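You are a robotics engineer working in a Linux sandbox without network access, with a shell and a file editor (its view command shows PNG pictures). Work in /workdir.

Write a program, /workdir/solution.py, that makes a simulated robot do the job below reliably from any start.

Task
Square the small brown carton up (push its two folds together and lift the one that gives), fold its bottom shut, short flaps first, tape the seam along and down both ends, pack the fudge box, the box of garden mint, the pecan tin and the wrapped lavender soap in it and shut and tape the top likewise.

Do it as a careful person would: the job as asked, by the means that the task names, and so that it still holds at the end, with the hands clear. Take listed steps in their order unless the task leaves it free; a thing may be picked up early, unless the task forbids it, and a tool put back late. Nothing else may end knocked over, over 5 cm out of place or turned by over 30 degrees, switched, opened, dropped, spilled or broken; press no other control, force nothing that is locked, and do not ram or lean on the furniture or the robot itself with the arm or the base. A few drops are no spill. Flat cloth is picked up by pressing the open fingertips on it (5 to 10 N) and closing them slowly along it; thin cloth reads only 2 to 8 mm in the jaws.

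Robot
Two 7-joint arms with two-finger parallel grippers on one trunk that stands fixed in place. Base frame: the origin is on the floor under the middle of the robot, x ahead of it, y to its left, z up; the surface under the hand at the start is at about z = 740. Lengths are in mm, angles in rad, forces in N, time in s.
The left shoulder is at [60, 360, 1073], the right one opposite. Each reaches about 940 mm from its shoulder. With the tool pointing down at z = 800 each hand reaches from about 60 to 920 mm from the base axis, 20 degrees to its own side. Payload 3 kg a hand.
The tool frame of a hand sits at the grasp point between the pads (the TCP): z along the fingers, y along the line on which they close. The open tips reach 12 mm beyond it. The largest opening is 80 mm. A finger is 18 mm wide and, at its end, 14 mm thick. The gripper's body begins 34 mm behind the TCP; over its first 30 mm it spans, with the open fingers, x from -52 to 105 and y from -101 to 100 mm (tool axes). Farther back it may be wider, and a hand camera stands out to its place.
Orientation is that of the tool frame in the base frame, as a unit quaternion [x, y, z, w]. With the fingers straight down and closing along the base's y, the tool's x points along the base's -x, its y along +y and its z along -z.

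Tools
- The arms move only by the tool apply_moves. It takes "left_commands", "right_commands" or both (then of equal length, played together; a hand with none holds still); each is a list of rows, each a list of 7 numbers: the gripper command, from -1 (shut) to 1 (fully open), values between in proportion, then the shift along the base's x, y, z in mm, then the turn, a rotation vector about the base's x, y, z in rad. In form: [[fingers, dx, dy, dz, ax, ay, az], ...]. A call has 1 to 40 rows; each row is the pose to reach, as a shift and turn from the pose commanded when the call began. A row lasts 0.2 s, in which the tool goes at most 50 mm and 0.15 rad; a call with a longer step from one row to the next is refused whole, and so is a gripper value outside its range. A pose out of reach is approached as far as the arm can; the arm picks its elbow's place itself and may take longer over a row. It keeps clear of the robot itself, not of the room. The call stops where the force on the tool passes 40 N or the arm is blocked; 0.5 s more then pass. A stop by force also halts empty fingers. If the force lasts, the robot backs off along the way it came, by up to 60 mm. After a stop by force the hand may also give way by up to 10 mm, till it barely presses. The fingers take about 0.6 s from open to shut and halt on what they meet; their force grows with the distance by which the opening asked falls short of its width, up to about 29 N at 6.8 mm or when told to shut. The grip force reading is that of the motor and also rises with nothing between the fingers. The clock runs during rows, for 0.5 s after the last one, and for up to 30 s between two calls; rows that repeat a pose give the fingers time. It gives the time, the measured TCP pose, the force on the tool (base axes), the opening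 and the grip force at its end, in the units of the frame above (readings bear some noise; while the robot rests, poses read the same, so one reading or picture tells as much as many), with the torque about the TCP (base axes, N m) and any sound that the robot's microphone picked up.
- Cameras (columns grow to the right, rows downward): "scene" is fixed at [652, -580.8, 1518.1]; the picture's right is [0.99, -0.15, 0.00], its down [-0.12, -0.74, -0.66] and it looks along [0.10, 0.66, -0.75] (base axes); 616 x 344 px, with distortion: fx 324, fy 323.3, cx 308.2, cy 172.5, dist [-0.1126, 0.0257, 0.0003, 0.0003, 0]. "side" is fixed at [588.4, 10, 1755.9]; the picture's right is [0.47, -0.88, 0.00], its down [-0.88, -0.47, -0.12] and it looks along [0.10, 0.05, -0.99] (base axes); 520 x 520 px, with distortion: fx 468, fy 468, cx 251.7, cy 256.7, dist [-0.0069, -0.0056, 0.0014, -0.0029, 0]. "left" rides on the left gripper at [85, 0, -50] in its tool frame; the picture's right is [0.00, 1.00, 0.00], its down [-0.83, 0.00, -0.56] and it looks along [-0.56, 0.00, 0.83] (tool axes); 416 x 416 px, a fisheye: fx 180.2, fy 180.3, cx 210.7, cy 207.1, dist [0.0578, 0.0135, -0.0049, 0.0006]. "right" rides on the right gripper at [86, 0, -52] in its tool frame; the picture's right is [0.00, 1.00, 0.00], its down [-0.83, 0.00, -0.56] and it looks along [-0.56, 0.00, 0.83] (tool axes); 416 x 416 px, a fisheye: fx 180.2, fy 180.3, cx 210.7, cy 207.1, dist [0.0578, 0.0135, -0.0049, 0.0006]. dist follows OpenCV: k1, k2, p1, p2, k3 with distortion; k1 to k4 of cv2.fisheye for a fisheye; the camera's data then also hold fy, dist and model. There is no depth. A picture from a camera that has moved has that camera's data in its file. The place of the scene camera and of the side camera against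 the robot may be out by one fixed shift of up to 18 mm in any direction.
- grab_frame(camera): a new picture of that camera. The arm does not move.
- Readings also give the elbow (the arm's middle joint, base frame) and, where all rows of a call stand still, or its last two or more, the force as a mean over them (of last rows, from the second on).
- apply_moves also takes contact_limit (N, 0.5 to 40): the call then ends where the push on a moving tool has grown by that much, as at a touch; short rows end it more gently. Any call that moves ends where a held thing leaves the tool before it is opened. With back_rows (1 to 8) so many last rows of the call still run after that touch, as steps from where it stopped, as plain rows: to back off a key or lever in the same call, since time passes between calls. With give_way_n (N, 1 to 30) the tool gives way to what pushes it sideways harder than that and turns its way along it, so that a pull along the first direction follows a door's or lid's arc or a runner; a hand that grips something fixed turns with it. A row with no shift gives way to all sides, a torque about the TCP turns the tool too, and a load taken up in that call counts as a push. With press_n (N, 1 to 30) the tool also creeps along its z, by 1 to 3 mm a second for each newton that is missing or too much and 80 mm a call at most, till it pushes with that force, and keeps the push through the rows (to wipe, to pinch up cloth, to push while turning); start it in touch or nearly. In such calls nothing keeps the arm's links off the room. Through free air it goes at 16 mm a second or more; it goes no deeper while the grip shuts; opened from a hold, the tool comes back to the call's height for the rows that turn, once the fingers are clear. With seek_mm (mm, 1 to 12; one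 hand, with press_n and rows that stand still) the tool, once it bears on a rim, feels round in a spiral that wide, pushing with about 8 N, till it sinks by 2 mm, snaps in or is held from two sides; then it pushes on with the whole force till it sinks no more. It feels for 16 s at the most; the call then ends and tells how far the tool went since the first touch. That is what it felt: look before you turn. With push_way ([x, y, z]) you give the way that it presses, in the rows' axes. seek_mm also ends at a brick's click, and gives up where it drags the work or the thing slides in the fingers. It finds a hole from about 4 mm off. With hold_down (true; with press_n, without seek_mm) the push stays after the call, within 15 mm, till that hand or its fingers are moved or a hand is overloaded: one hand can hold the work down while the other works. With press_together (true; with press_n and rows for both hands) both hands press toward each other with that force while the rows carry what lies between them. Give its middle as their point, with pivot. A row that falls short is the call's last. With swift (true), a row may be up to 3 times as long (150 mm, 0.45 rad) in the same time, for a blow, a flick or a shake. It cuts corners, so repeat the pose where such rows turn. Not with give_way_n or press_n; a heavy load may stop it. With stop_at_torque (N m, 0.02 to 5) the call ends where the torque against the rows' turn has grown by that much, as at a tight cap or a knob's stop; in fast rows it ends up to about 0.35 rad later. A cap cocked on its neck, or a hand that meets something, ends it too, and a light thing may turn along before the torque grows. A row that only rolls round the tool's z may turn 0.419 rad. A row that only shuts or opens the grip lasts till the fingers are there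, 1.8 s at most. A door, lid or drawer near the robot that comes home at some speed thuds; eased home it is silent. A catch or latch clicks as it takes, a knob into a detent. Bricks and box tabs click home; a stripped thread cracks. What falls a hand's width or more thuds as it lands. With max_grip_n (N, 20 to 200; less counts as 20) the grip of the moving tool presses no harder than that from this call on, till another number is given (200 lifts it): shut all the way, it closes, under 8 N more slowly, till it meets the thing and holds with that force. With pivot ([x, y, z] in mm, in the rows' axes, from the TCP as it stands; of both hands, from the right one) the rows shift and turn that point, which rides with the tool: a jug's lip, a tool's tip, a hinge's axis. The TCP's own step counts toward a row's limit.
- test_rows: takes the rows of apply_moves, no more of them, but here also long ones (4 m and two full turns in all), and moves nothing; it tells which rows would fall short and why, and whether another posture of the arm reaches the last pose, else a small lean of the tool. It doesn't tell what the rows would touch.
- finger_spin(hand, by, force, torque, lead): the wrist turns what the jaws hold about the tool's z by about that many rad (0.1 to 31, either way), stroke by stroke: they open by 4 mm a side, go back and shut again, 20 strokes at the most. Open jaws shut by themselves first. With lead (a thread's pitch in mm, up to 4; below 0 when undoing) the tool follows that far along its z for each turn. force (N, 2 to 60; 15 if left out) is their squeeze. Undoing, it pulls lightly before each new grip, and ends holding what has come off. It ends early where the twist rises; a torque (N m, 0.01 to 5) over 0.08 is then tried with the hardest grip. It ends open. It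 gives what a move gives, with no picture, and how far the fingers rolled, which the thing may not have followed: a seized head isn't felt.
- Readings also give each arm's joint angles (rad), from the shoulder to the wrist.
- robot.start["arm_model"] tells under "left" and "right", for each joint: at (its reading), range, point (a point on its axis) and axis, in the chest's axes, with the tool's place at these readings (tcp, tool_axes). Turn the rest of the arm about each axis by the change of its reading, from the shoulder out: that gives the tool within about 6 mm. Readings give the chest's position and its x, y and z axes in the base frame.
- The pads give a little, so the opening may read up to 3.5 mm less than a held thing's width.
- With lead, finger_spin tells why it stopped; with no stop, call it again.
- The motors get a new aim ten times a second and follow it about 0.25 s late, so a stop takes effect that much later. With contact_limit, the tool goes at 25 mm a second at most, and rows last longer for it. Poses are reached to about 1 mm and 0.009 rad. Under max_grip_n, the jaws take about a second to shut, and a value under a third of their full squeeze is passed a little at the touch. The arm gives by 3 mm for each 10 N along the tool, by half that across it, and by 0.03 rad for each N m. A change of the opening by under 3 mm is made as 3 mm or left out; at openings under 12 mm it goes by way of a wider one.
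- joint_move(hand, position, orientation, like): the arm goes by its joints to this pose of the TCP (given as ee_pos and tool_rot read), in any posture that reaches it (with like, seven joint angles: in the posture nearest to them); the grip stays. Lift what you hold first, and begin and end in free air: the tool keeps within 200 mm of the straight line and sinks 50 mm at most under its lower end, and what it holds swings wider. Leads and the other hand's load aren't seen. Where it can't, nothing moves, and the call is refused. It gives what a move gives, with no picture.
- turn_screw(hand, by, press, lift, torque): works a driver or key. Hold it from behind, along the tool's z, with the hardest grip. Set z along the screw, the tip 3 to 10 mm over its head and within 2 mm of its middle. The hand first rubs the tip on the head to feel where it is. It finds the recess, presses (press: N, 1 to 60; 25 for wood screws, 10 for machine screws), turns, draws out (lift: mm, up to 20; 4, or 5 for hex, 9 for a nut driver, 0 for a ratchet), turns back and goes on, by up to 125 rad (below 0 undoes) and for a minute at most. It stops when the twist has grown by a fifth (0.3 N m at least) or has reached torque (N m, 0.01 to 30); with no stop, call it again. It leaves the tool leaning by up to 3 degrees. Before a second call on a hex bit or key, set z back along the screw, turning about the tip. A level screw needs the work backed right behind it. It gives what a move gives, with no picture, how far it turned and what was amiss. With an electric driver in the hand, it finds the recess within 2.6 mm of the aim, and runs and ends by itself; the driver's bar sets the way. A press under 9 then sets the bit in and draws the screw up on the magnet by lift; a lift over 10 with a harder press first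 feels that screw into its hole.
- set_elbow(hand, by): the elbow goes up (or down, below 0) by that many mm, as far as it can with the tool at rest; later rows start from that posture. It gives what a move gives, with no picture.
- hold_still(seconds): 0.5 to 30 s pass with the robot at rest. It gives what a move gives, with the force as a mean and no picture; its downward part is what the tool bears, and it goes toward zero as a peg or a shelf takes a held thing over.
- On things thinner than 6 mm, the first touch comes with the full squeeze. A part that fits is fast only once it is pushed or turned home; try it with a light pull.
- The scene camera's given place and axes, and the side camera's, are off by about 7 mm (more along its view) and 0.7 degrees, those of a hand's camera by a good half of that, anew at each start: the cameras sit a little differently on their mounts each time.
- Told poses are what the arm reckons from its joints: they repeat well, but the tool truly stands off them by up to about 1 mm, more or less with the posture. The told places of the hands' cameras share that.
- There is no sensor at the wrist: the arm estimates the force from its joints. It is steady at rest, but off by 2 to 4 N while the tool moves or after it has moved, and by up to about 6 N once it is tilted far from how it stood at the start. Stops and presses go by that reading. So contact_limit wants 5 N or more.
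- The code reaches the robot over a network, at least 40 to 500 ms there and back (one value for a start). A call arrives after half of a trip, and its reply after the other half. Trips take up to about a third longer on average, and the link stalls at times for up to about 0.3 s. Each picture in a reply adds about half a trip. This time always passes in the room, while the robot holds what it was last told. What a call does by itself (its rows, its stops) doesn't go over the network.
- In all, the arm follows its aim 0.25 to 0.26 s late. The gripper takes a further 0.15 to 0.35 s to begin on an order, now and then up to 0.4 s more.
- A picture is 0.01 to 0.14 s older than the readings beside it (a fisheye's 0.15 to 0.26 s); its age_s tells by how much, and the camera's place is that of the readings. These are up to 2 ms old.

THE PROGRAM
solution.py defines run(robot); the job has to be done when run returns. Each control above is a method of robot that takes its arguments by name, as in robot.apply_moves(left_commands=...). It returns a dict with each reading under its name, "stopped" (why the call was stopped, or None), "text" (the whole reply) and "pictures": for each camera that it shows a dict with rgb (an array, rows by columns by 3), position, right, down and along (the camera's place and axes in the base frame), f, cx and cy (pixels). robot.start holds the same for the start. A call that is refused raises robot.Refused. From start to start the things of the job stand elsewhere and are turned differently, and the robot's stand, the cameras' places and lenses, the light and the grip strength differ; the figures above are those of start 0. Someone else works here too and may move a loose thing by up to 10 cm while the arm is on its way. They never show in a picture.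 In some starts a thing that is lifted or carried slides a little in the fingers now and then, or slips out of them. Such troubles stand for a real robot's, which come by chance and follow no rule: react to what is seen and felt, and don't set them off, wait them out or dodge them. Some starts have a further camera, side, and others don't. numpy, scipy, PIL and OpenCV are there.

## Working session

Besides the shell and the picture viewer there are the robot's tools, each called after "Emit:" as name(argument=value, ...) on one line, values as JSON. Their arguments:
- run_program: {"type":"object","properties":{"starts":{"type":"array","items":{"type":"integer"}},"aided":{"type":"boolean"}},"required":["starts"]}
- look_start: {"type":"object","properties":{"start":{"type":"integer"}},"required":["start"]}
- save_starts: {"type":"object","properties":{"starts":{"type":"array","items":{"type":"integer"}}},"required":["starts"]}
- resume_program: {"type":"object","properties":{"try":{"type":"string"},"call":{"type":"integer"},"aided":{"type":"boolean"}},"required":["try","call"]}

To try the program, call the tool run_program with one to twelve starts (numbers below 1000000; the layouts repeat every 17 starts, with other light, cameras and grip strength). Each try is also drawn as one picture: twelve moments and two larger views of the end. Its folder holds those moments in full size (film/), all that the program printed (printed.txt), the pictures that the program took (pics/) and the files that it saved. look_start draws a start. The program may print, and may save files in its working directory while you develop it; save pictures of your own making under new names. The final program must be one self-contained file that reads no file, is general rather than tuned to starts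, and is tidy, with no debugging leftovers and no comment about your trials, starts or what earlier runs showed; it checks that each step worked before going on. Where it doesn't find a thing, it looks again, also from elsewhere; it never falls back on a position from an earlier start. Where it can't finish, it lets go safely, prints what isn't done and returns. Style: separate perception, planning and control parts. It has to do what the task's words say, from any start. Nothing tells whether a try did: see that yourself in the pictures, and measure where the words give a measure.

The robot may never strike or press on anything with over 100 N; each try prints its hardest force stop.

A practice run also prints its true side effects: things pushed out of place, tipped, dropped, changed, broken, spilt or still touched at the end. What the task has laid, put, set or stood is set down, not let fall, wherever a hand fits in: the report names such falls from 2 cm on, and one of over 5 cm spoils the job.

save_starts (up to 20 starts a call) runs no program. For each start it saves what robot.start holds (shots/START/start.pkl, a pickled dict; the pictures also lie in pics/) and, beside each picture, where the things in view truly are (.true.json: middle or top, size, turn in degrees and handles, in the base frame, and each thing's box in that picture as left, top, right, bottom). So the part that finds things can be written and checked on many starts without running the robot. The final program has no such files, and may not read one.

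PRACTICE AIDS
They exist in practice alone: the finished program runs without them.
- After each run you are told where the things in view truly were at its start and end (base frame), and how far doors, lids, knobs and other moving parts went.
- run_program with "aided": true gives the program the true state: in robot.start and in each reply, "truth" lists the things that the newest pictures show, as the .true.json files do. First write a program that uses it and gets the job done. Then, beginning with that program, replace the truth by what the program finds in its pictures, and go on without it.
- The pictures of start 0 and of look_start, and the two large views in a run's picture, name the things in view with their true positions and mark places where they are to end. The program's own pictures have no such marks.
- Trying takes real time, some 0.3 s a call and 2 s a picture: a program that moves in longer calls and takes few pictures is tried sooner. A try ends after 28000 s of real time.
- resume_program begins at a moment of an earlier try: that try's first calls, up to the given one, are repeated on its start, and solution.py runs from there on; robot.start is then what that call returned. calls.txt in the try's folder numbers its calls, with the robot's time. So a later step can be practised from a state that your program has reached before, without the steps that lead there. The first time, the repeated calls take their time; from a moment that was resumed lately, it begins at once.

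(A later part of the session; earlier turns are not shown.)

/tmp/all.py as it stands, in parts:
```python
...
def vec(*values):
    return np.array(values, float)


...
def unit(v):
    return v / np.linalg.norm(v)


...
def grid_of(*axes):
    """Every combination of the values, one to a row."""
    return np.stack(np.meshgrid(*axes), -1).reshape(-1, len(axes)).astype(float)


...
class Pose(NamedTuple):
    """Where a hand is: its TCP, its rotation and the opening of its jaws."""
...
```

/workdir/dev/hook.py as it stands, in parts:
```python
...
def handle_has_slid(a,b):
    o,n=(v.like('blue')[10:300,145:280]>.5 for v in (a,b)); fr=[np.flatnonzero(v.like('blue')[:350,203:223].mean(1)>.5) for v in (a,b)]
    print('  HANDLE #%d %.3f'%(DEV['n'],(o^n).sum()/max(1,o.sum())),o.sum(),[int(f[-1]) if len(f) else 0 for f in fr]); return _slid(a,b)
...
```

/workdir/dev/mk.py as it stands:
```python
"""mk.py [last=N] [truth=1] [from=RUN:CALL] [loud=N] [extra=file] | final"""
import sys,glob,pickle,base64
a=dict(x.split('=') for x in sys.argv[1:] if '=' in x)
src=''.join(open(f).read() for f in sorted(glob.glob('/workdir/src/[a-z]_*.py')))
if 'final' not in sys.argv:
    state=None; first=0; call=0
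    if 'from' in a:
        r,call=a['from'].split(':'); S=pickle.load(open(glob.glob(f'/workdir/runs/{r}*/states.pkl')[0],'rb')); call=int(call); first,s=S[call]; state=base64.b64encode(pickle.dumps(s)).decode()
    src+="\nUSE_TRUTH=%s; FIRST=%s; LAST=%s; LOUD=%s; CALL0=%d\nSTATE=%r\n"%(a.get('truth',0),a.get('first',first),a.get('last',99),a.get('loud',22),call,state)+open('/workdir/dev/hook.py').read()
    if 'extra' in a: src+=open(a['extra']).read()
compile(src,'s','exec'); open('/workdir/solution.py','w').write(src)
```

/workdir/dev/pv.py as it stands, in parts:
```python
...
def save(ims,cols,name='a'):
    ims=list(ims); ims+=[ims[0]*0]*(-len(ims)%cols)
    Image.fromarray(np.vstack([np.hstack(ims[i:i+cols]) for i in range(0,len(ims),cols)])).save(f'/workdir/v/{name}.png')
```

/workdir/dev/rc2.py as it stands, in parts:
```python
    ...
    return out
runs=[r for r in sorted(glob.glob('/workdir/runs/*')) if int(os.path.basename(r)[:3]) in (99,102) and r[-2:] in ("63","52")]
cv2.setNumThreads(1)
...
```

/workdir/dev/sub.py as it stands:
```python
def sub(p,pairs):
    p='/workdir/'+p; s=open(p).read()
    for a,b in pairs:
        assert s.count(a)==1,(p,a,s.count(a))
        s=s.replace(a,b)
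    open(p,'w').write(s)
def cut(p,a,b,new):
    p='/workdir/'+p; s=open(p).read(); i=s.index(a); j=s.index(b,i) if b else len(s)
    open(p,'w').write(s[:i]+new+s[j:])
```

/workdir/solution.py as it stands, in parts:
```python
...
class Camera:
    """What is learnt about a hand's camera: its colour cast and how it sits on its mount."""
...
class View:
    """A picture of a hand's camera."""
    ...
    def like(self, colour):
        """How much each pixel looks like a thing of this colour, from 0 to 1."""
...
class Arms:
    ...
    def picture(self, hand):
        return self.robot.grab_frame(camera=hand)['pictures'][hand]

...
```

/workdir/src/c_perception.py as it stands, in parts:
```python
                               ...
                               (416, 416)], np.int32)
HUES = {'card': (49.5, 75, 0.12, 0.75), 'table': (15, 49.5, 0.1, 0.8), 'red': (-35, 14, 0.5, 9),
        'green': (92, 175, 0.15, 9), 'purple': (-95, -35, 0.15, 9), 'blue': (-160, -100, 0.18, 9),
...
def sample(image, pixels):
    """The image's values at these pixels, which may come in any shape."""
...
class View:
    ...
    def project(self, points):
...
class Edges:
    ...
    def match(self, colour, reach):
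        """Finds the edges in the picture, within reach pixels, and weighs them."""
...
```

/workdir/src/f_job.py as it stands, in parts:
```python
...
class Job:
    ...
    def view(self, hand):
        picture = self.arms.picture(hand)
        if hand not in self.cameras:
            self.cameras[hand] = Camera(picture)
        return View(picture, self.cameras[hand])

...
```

```bash
cd /workdir/runs/103_start76; ls; ls pics | grep png | tr '\n' ' '; echo; sed -n 80,125p calls.txt | cut -c1-150
```

```text
calls.txt
film
film.png
pics
printed.txt
solution.py
000_left.png 000_right.png 000_scene.png 000_side.png 002_left.png 003_right.png 006_left.png 007_right.png 009_left.png 010_right.png 013_left.png 014_right.png 022_left.png 023_right.png 052_left.png 053_right.png 067_left.png 068_right.png 078_left.png 079_right.png 090_left.png 091_right.png 099_left.png 100_right.png 104_right.png 106_right.png 112_right.png 114_right.png 119_right.png 123_right.png 125_right.png 126_right.png 137_right.png 139_right.png 151_right.png 153_right.png 155_left.png 156_right.png 158_left.png 159_right.png 166_right.png 168_right.png 174_right.png 177_right.png 179_right.png 180_right.png 191_right.png 193_right.png 204_right.png 206_right.png 209_left.png 210_right.png 213_left.png 214_right.png 221_right.png 223_right.png 228_right.png 231_right.png 233_right.png 234_right.png 245_right.png 248_right.png 258_right.png 260_right.png 263_left.png 264_right.png 266_left.png 267_right.png 273_right.png 275_right.png 281_right.png 284_right.png 286_right.png 287_right.png 298_right.png 300_right.png 311_right.png 313_right.png 315_left.png 316_right.png 320_left.png 321_right.png 
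80 198.2 s apply_moves
81 198.3 s grab_frame
82 201.4 s apply_moves
83 204.2 s apply_moves
84 206.0 s apply_moves
85 207.8 s apply_moves
86 207.9 s grab_frame
87 209.8 s apply_moves
88 209.9 s grab_frame
89 212.1 s apply_moves
90 214.1 s apply_moves
91 216.9 s apply_moves
92 218.6 s apply_moves
93 218.7 s grab_frame
94 223.6 s apply_moves
95 224.4 s apply_moves
96 224.5 s grab_frame
97 226.7 s apply_moves
98 226.8 s grab_frame
99 227.0 s grab_frame
100 233.5 s apply_moves
101 234.7 s apply_moves
102 236.8 s apply_moves
103 237.6 s apply_moves
104 238.8 s apply_moves
105 240.4 s apply_moves
106 242.6 s apply_moves
107 243.8 s apply_moves
108 245.6 s apply_moves
109 245.7 s grab_frame
110 247.6 s apply_moves
111 247.7 s grab_frame
112 250.0 s apply_moves
113 252.1 s apply_moves
114 254.8 s apply_moves
115 257.0 s apply_moves
116 258.2 s apply_moves
117 259.2 s apply_moves
118 261.2 s apply_moves
119 262.2 s apply_moves
120 264.2 s apply_moves
121 264.3 s grab_frame
122 266.1 s apply_moves
123 266.2 s grab_frame
124 271.2 s apply_moves
125 271.3 s grab_frame
```

```bash
cd /workdir; cat > dev/hs.py <<'E'
import sys,json,glob; sys.path.insert(0,'/workdir/bak/final1')
from solution import *
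from PIL import Image
def load(run,n):
    f=f'/workdir/runs/{run}/pics/{n:03d}_right'; d=json.load(open(f+'.json')); d={k:(np.array(v) if isinstance(v,list) else v) for k,v in d.items()}
    d['rgb']=np.array(Image.open(f+'.png').convert('RGB')); return d
if __name__=='__main__':
    run=sys.argv[1]; cam=Camera(load(run,3)); ims=[]; ms=[]; first=None
    for n in map(int,sys.argv[2:]):
        v=View(load(run,n),cam); m=v.like('blue')[10:300,145:280]>.5
        if first is None: first=m
        print(n,m.sum(),round((m^first).sum()/first.sum(),3))
        im=v.picture['rgb'].copy(); ims.append(im); o=im.copy(); o[10:300,145:280][m]=(255,0,255); ms.append(o)
    Image.fromarray(np.vstack([np.hstack(ims),np.hstack(ms)])).save('/workdir/v/a.png')
E
python dev/hs.py 103_start76 123 125 126
```

```text
123 22936 0.0
125 20695 0.162
126 20734 0.16
```

View /workdir/v/a.png

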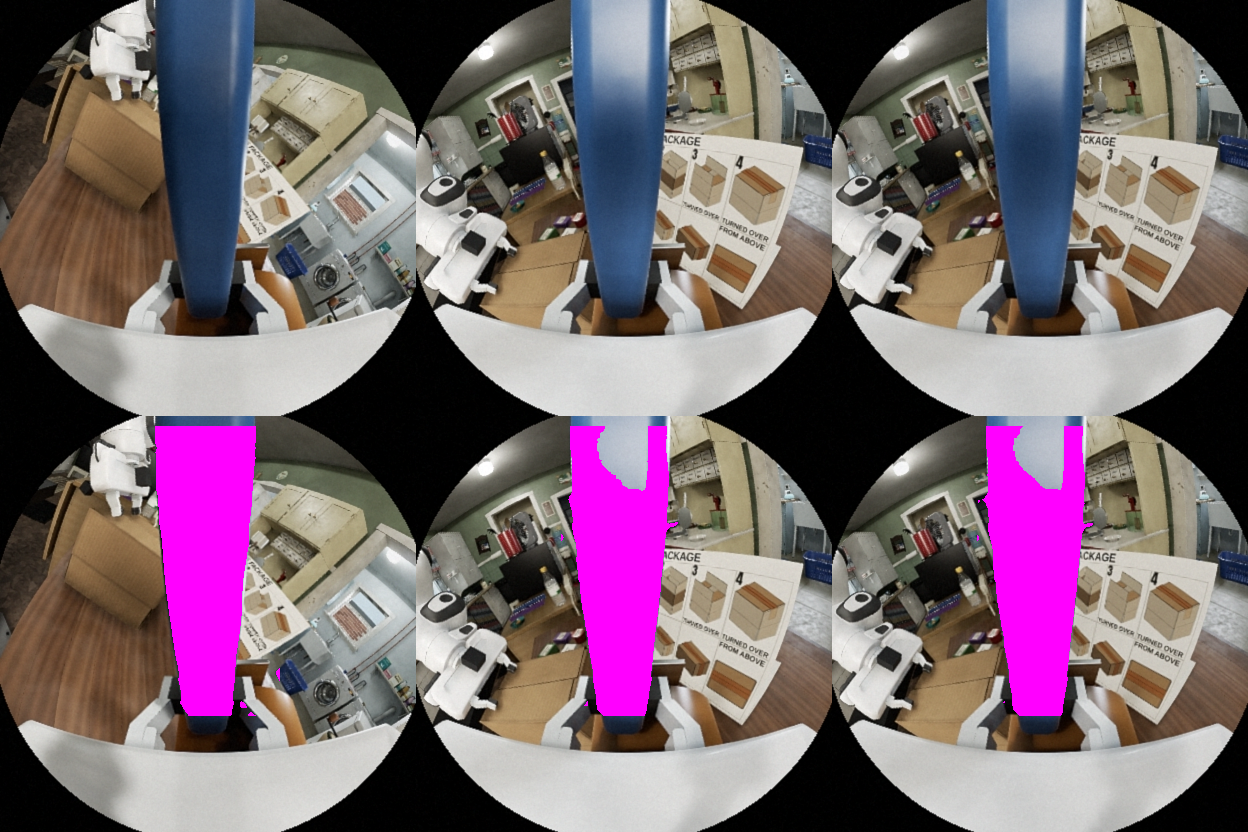

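```bash
cd /workdir; cat > dev/hs2.py <<'E'
from hs import *
import re,os
def held(run):
    """numbers of right-hand pictures in which the gun's handle is in the fingers, grouped by grip"""
    out=[];cur=[]
    cam=Camera(load(run,3))
    for f in sorted(glob.glob(f'/workdir/runs/{run}/pics/*_right.png')):
        n=int(os.path.basename(f).split('_')[0])
        v=View(load(run,n),cam)
        if (v.like('blue')[120:300,190:235]>.5).mean()>.5: cur.append(n)
        elif cur: out.append(cur); cur=[]
    return out+([cur] if cur else [])
if __name__=='__main__':
    for run in sys.argv[1:]:
        cam=Camera(load(run,3))
        for g in held(run):
            M=[View(load(run,n),cam).like('blue')[10:300,145:280]>.5 for n in g]
            print(run,g,[round(float((m^M[0]).sum()/M[0].sum()),3) for m in M[1:]])
E
cd dev; python hs2.py 103_start{68,69,70,71,72,73,74,75,77}
```

```text
103_start68 [120, 123, 125, 142] [0.083, 0.125, 0.076]
103_start68 [388, 391, 393, 394] [0.079, 0.185, 0.184]
103_start68 [441, 444, 446, 447] [0.093, 0.208, 0.208]
103_start68 [494, 497, 499, 500] [0.087, 0.192, 0.193]
103_start68 [547, 550, 553, 554] [0.09, 0.201, 0.2]
103_start69 [118, 121, 123, 142] [0.044, 0.035, 0.037]
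103_start69 [360, 364, 366, 382] [0.056, 0.048, 0.022]
103_start70 [148, 151, 154, 170] [0.04, 0.031, 0.033]
103_start70 [389, 393, 395, 410] [0.038, 0.026, 0.031]
103_start71 [122, 125, 127, 144] [0.074, 0.053, 0.065]
103_start71 [365, 368, 370, 387] [0.065, 0.043, 0.044]
103_start72 [120, 123, 125, 142] [0.054, 0.038, 0.044]
103_start72 [389, 392] [0.049]
103_start72 [428, 431, 433, 449] [0.053, 0.04, 0.034]
103_start73 [129, 132, 135, 151] [0.055, 0.041, 0.049]
103_start73 [371, 375, 377, 392] [0.045, 0.04, 0.041]
103_start74 [130, 133, 135, 152] [0.054, 0.03, 0.042]
103_start74 [372, 375, 378, 393] [0.048, 0.03, 0.029]
103_start75 [122, 125, 128, 145] [0.029, 0.018, 0.022]
103_start75 [368, 371, 373, 389] [0.031, 0.021, 0.023]
103_start77 [130, 133, 135, 152] [0.09, 0.061, 0.089]
103_start77 [372, 375, 377, 392] [0.081, 0.05, 0.053]
```

```bash
cd /workdir; python dev/hs.py 103_start68 388 391 393; python - <<'E'
from PIL import Image
import numpy as np
a=np.array(Image.open('/workdir/v/a.png'))
b=np.hstack([np.array(Image.open(f'/workdir/runs/103_start72/pics/{n}_right.png').convert('RGB')) for n in (389,392,394)] if __import__('os').path.exists('/workdir/runs/103_start72/pics/394_right.png') else [np.array(Image.open(f'/workdir/runs/103_start72/pics/{n}_right.png').convert('RGB')) for n in (389,392,392)])
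Image.fromarray(np.vstack([a,b])).resize((936,936)).save('/workdir/v/a.png')
E
ls runs/103_start72/pics | grep -E '^(38|39|40|41).*right.png' | tr '\n' ' '
```

```text
388 28419 0.0
391 27702 0.079
393 24556 0.185
381_right.png 383_right.png 389_right.png 392_right.png 394_right.png 395_right.png 405_right.png 407_right.png 411_right.png 415_right.png 
```

View /workdir/v/a.png

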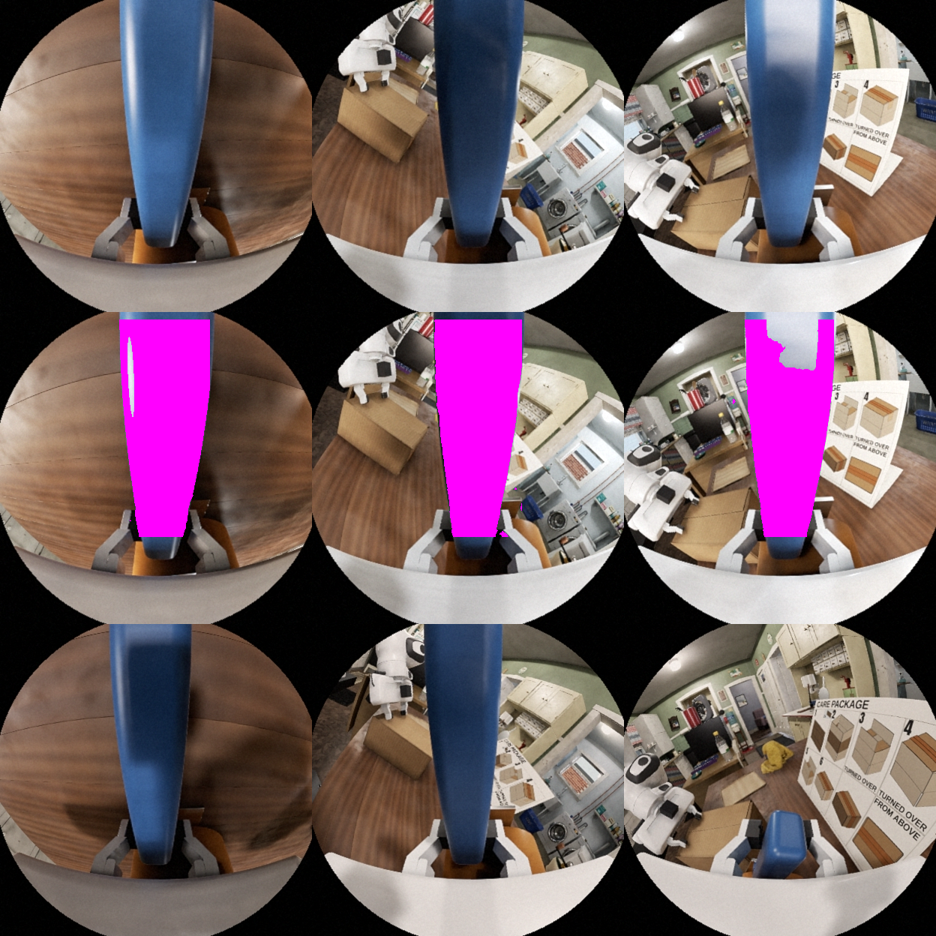

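```bash
cd /workdir/dev; cat > hs3.py <<'E'
from hs import *
import re,os,pickle
from multiprocessing import Pool
cv2.setNumThreads(1)
def one(run):
    out=[]
    try:
        calls=[int(l.split()[0]) for l in open(f'/workdir/runs/{run}/calls.txt') if 'grab_frame' in l]
        pics=sorted((int(os.path.basename(f).split('_')[0]),f) for f in glob.glob(f'/workdir/runs/{run}/pics/*.png') if not os.path.basename(f).startswith('000'))
        if len(calls)!=len(pics): return out
        pic={c:p[0] for c,p in zip(calls,pics)}
        txt=open(f'/workdir/runs/{run}/printed.txt').read().split('\n')
        first=next(n for n,f in pics if 'right' in f); cam=Camera(load(run,first))
    except Exception as e: return out
    H=[(i,int(m.group(1)),float(m.group(2))) for i,l in enumerate(txt) for m in [re.match(r'  HANDLE #(\d+) ([\d.]+)',l)] if m]
    base=None;prev=None
    for i,n,val in H:
        if n not in pic: continue
        before=calls[calls.index(n)-1]
        if before!=prev: base=before
        prev=n
        hand=[(int(m.group(1)),m.group(2)) for l in txt for m in [re.match(r'    #(\d+) tape gun in hand (\[.*\])',l)] if m]
        q=lambda c:next((np.array(s.strip('[]').split(),float) for k,s in reversed(hand) if k<=c),None)
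        d=None if q(base) is None else np.round(q(n)-q(base),1)
        try: out.append((run,pic[base],pic[n],val,d,first))
        except Exception: pass
    return out
runs=[os.path.basename(r) for r in sorted(glob.glob('/workdir/runs/*')) if 70<=int(os.path.basename(r)[:3])<103]
R=[x for o in Pool(2).map(one,runs,1) for x in o]
for run,G in {'103_start76':[(123,125)],'103_start68':[(120,123,125),(388,391,393),(441,444,446),(494,497,499),(547,550,553)],'103_start72':[(389,392,394)],'103_start77':[(130,133,135),(372,375,377)],'103_start71':[(122,125,127)]}.items():
    for g in G:
        if run.endswith('76'): g=(119,123,125)
        for n in g[1:]: R.append((run,g[0],n,-1,None,3))
pickle.dump(R,open('/tmp/hs.pkl','wb')); print(len(R),len({r[0] for r in R}))
E
python hs3.py; cat > hs4.py <<'E'
from hs import *
import pickle
from multiprocessing import Pool
cv2.setNumThreads(1)
W=np.s_[10:300,145:280]
def one(r):
    run,a,b,val,d,first=r
    try: cam=Camera(load(run,first)); A,B=(View(load(run,n),cam) for n in (a,b))
    except Exception: return None
    o,n=(v.like('blue')[W]>.5 for v in (A,B)); res=[(o^n).sum()/max(1,o.sum())]
    for t in (0.15,0.22):
        go,gn=(v.saturation[W]<t for v in (A,B))
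        res.append(((o^n)&~go&~gn).sum()/max(1,o.sum()))
    go,gn=((v.saturation[W]<.22)&(v.brightness[W]>0) for v in (A,B)); res.append(((o^n)&~go&~gn).sum()/max(1,o.sum()))
    f=lambda m:np.maximum.accumulate(m,1)&np.maximum.accumulate(m[:,::-1],1)[:,::-1]
    return r,res
R=[x for x in Pool(2).map(one,pickle.load(open('/tmp/hs.pkl','rb')),4) if x]
big=lambda r:r[4] is not None and np.linalg.norm(r[4])>2.4
calm=np.array([s for r,s in R if not big(r) and s[0]<.3]); print(len(calm),np.percentile(calm,[50,90,99,100],axis=0).round(3))
for r,s in R:
    if big(r) or s[0]>.1 or s[2]>.05: print(r[0],r[1],r[2],r[4],np.round(s,3))
E
python hs4.py
```

```text
85 22
83 [[0.054 0.024 0.006 0.028]
 [0.095 0.038 0.012 0.038]
 [0.203 0.072 0.016 0.051]
 [0.208 0.081 0.017 0.057]]
094_start53 120 125 [0. 0. 0.] [0.843 0.3   0.195 0.385]
096_start60 122 125 [0. 0. 0.] [0.106 0.038 0.014 0.037]
103_start76 119 125 None [0.175 0.066 0.002 0.022]
103_start68 120 125 None [0.125 0.081 0.002 0.015]
103_start68 388 393 None [0.185 0.061 0.001 0.015]
103_start68 441 446 None [0.208 0.066 0.001 0.021]
103_start68 494 499 None [0.192 0.061 0.001 0.018]
103_start68 547 553 None [0.201 0.07  0.002 0.019]
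103_start72 389 394 None [0.927 0.415 0.232 0.548]
```

```bash
cd /workdir/runs; grep -H "HANDLE #" */printed.txt | awk '$4>0.11' | cut -c1-90 | head -40; grep -l "HANDLE #" */printed.txt | wc -l; grep -H "tape gun in hand.*SLID" 0[789]*/printed.txt | cut -c1-110 | head -40
```

```text
094_start53/printed.txt:  HANDLE #98 0.843 22936 [311, 329]
18
078_start0/printed.txt:    #92 tape gun in hand [-32.4  19.7  -2.3] w23.0 SLID
078_start0/printed.txt:    #96 tape gun in hand [-32.8  16.8  -2.3] w22.1 SLID
078_start0/printed.txt:    #304 tape gun in hand [-31.1  20.   -2.1] w23.0 SLID
078_start0/printed.txt:    #307 tape gun in hand [-32.5  17.4  -1.5] w22.1 SLID
078_start15/printed.txt:    #93 tape gun in hand [-30.   19.   -3.5] w22.7 SLID
078_start15/printed.txt:    #99 tape gun in hand [-30.7  16.4  -3.6] w22.1 SLID
078_start15/printed.txt:    #299 tape gun in hand [-32.2  17.4  -3.4] w22.0 SLID
078_start15/printed.txt:    #318 tape gun in hand [-30.7  16.5  -1.2] w22.0 SLID
078_start6/printed.txt:    #89 tape gun in hand [-29.2  19.8  -2.1] w23.0 SLID
078_start6/printed.txt:    #95 tape gun in hand [-31.2  16.6  -1.3] w22.0 SLID
078_start6/printed.txt:    #301 tape gun in hand [-30.8  16.4  -1.3] w22.0 SLID
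079_start1/printed.txt:    #88 tape gun in hand [-34.9  16.8  -3.9] w22.0 SLID
079_start1/printed.txt:    #90 tape gun in hand [-34.2  20.   -3.6] w22.6 SLID
079_start1/printed.txt:    #96 tape gun in hand [-34.9  16.4  -3.1] w22.0 SLID
079_start10/printed.txt:    #93 tape gun in hand [-30.7  19.5  -3. ] w22.9 SLID
079_start10/printed.txt:    #98 tape gun in hand [-31.3  16.9  -2.3] w22.1 SLID
079_start11/printed.txt:    #90 tape gun in hand [-30.1  19.7  -1.7] w23.1 SLID
079_start11/printed.txt:    #96 tape gun in hand [-32.6  16.3  -2.1] w22.4 SLID
079_start11/printed.txt:    #365 tape gun in hand [-31.5  20.3  -2.2] w23.5 SLID
079_start11/printed.txt:    #371 tape gun in hand [-32.8  16.6  -1.2] w22.4 SLID
079_start13/printed.txt:    #93 tape gun in hand [-29.2  19.8  -1.6] w22.9 SLID
079_start13/printed.txt:    #97 tape gun in hand [-30.6  16.8  -1.9] w22.0 SLID
079_start16/printed.txt:    #98 tape gun in hand [-32.5  19.6  -2.7] w22.8 SLID
079_start16/printed.txt:    #104 tape gun in hand [-34.4  16.8  -2.1] w22.1 SLID
079_start2/printed.txt:    #95 tape gun in hand [-31.   19.6  -2.5] w23.1 SLID
079_start2/printed.txt:    #100 tape gun in hand [-33.1  17.3  -2. ] w22.1 SLID
079_start2/printed.txt:    #300 tape gun in hand [-31.8  18.8  -1.9] w22.8 SLID
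079_start8/printed.txt:    #91 tape gun in hand [-28.6  19.4  -1.6] w23.1 SLID
079_start8/printed.txt:    #96 tape gun in hand [-30.8  17.6  -1.4] w22.1 SLID
082_start1/printed.txt:    #90 tape gun in hand [-33.9  17.2  -3.4] w22.0 SLID
082_start1/printed.txt:    #381 tape gun in hand [-33.2  19.   -3.6] w22.6 SLID
082_start1/printed.txt:    #388 tape gun in hand [-34.1  16.7  -3. ] w22.0 SLID
082_start10/printed.txt:    #95 tape gun in hand [-30.6  19.7  -2.8] w22.9 SLID
082_start10/printed.txt:    #99 tape gun in hand [-31.8  16.9  -3. ] w22.1 SLID
082_start10/printed.txt:    #338 tape gun in hand [-29.7  19.7  -2.6] w22.9 SLID
082_start10/printed.txt:    #340 tape gun in hand [-30.6  16.6  -2.5] w22.1 SLID
082_start12/printed.txt:    #102 tape gun in hand [-34.1  16.5  -2.9] w22.1 SLID
082_start12/printed.txt:    #314 tape gun in hand [-33.2  19.4  -2.7] w23.4 SLID
082_start12/printed.txt:    #315 tape gun in hand [-32.7  16.6  -2. ] w22.1 SLID
082_start14/printed.txt:    #199 tape gun in hand [-30.4  16.9  16.3] w21.8 SLID
```

```bash
cd /workdir/runs; python - <<'E'
import glob,re,numpy as np
for f in sorted(glob.glob('0[6-9]*/printed.txt')):
    if int(f[:3])>=97: continue
    L=[(m.group(1),np.array(m.group(2).split(),float),m.group(3)) for m in re.finditer(r'#(\d+) tape gun in hand \[(.*?)\] (w[\d.]+ SLID)',open(f).read())]
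    L=[(n,q.tolist(),w[:5]) for n,q,w in L if np.linalg.norm(q-(-32,17,-2))>7]
    if L: print(f[:12],L[:5])
E
grep -H "HANDLE" 0[89]*/printed.txt | awk '$3=="slide"' | cut -c1-80 | head -20; sed -n '/^def handle_has_slid/,/^def scan_flap/p' ../src/c_perception.py
```

```text
082_start14/ [('199', [-30.4, 16.9, 16.3], 'w21.8'), ('203', [-30.2, 19.4, 16.3], 'w22.6'), ('207', [-31.0, 16.6, 15.2], 'w21.8'), ('211', [-34.3, 17.1, 16.6], 'w21.8'), ('213', [-31.9, 17.9, 20.4], 'w21.8')]
095_start57/printed.txt:  HANDLE slide 75.0
095_start57/printed.txt:  HANDLE slide 105.0
097_start52/printed.txt:  HANDLE slide 84.0
097_start52/printed.txt:  HANDLE slide 122.0
097_start54/printed.txt:  HANDLE slide 111.0
097_start56/printed.txt:  HANDLE slide 104.0
097_start56/printed.txt:  HANDLE slide 96.0
097_start56/printed.txt:  HANDLE slide 97.0
097_start60/printed.txt:  HANDLE slide 89.0
097_start63/printed.txt:  HANDLE slide 48.0
097_start64/printed.txt:  HANDLE slide 67.0
098_start51/printed.txt:  HANDLE slide 81.0
098_start51/printed.txt:  HANDLE slide 103.0
098_start56/printed.txt:  HANDLE slide 122.0
098_start60/printed.txt:  HANDLE slide 101.0
099_start52/printed.txt:  HANDLE slide 122.0
099_start56/printed.txt:  HANDLE slide 94.0
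099_start56/printed.txt:  HANDLE slide 95.0
099_start56/printed.txt:  HANDLE slide 122.0
099_start56/printed.txt:  HANDLE slide 105.0
def handle_has_slid(before, now):
    """Whether the gun's handle lies otherwise in two pictures of the hand that holds it."""
    old, new = (view.like('blue')[10:300, 145:280] > 0.5 for view in (before, now))
    return (old ^ new).sum() > 0.13 * old.sum()


def handle_slide(view, hand):
    """By how many mm less than usual the gun's handle stands out behind the fingers."""
    handle = hand.p + grid_of(range(122), [0], (-13, 15)) @ hand.R.T
    blue = sample(view.like('blue'), view.project(handle)).reshape(-1, 2)
    return float((blue.min(1) < 0.5).sum())


def scan_flap(views, carton, flap):
```

```bash
cd /workdir/dev; cat > p.py <<'E'
from sub import *
cut('src/c_perception.py','def handle_has_slid','def scan_flap','''def blue_and_glare(view):
    """In the picture of the hand that holds the gun: what is blue, and what is pale beside that."""
    blue = view.like('blue') > 0.5
    return blue, (view.saturation < 0.22) & (blue[HANDLE_COLUMNS].sum(1, keepdims=True) > 5)


def handle_has_slid(before, now):
    """Whether the gun's handle lies otherwise in two pictures of the hand that holds it."""
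    (old, old_glare), (new, new_glare) = blue_and_glare(before), blue_and_glare(now)
    changed = (old ^ new) & ~old_glare & ~new_glare
    return changed[HANDLE_COLUMNS][10:300].sum() > 0.07 * old[HANDLE_COLUMNS][10:300].sum()


def handle_slide(view, hand):
    """By how many mm less than usual the gun's handle stands out behind the fingers."""
    handle = hand.p + grid_of(range(122), [0], (-13, 15)) @ hand.R.T
    shown = sample(np.float32(np.logical_or(*blue_and_glare(view))), view.project(handle))
    return float((shown.reshape(-1, 2).min(1) < 0.5).sum())


''')
sub('src/c_perception.py',[("HUES = {'card'","HANDLE_COLUMNS = np.s_[:, 145:280]\nHUES = {'card'")])
sub('dev/hook.py',[("""    o,n=(v.like('blue')[10:300,145:280]>.5 for v in (a,b)); fr=""","""    (o,go),(n,gn)=blue_and_glare(a),blue_and_glare(b); n=np.where(go|gn,o,n)[10:300,145:280]; o=o[10:300,145:280]; fr=""")])
E
python p.py; cat ../src/[a-z]_*.py > newsol.py; cat > hs5.py <<'E'
import hs, newsol as N, pickle, glob, os, re, numpy as np, cv2
from multiprocessing import Pool
cv2.setNumThreads(1)
def hand_of(p):
    right,down,along=(np.array(p[k]) for k in('right','down','along'))
    x=-0.83*down-0.56*along; z=-0.56*down+0.83*along; R=np.column_stack([N.unit(x),right,N.unit(z)])
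    return N.Pose(p['position']-R@N.vec(86,0,-52),R,0)
def one(r):
    run,a,b,val,d,first=r
    try: cam=N.Camera(hs.load(run,first)); A,B=(N.View(hs.load(run,n),cam) for n in (a,b))
    except Exception: return None
    (o,go),(n,gn)=N.blue_and_glare(A),N.blue_and_glare(B); W=np.s_[10:300,145:280]
    h=hand_of(B.picture)
    return run,a,b,round(float(((o^n)&~go&~gn)[W].sum()/o[W].sum()),3),bool(N.handle_has_slid(A,B)),hs.handle_slide(B,h),N.handle_slide(B,h)
S=pickle.load(open('/tmp/hs.pkl','rb'))
for f in sorted(glob.glob('/workdir/runs/09[5-9]*/printed.txt')):
    run=f.split('/')[-2]
    if 'HANDLE slide' in open(f).read():
        import hs2
        ns=sorted(int(os.path.basename(x).split('_')[0]) for x in glob.glob(f'/workdir/runs/{run}/pics/*_right.png')); first=ns[1]
        try: G=hs2.held(run) if os.path.exists(f'/workdir/runs/{run}/pics/003_right.png') else []
        except Exception: G=[]
        for g in G:
            if len(g)<4:
                for n in g[1:]+[x for x in ns if x>g[-1]][:1]: S.append((run,g[0],n,-1,None,3))
R=[x for x in Pool(2).map(one,S,4) if x]
print(len(R),np.percentile([r[3] for r in R if not r[4]],[50,90,100]))
for r in R:
    if r[3]>.03 or r[5] or r[6]: print(*r)
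E
python hs5.py | head -70
```

```text
87 [0.006 0.012 0.017]
094_start53 120 125 0.77 True 83.0 83.0
096_start59 120 125 0.005 False 25.0 0.0
096_start59 363 368 0.003 False 24.0 0.0
103_start76 119 125 0.002 False 30.0 0.0
103_start68 120 125 0.002 False 21.0 0.0
103_start68 388 393 0.001 False 29.0 0.0
103_start68 441 446 0.001 False 31.0 0.0
103_start68 494 499 0.001 False 30.0 0.0
103_start68 547 553 0.002 False 30.0 0.0
103_start72 389 394 0.887 True 108.0 108.0
097_start63 130 141 0.707 True 122.0 116.0
097_start64 125 137 0.683 True 122.0 122.0
```

```bash
cd /workdir; python dev/mk.py
```

```text
(no output)
```

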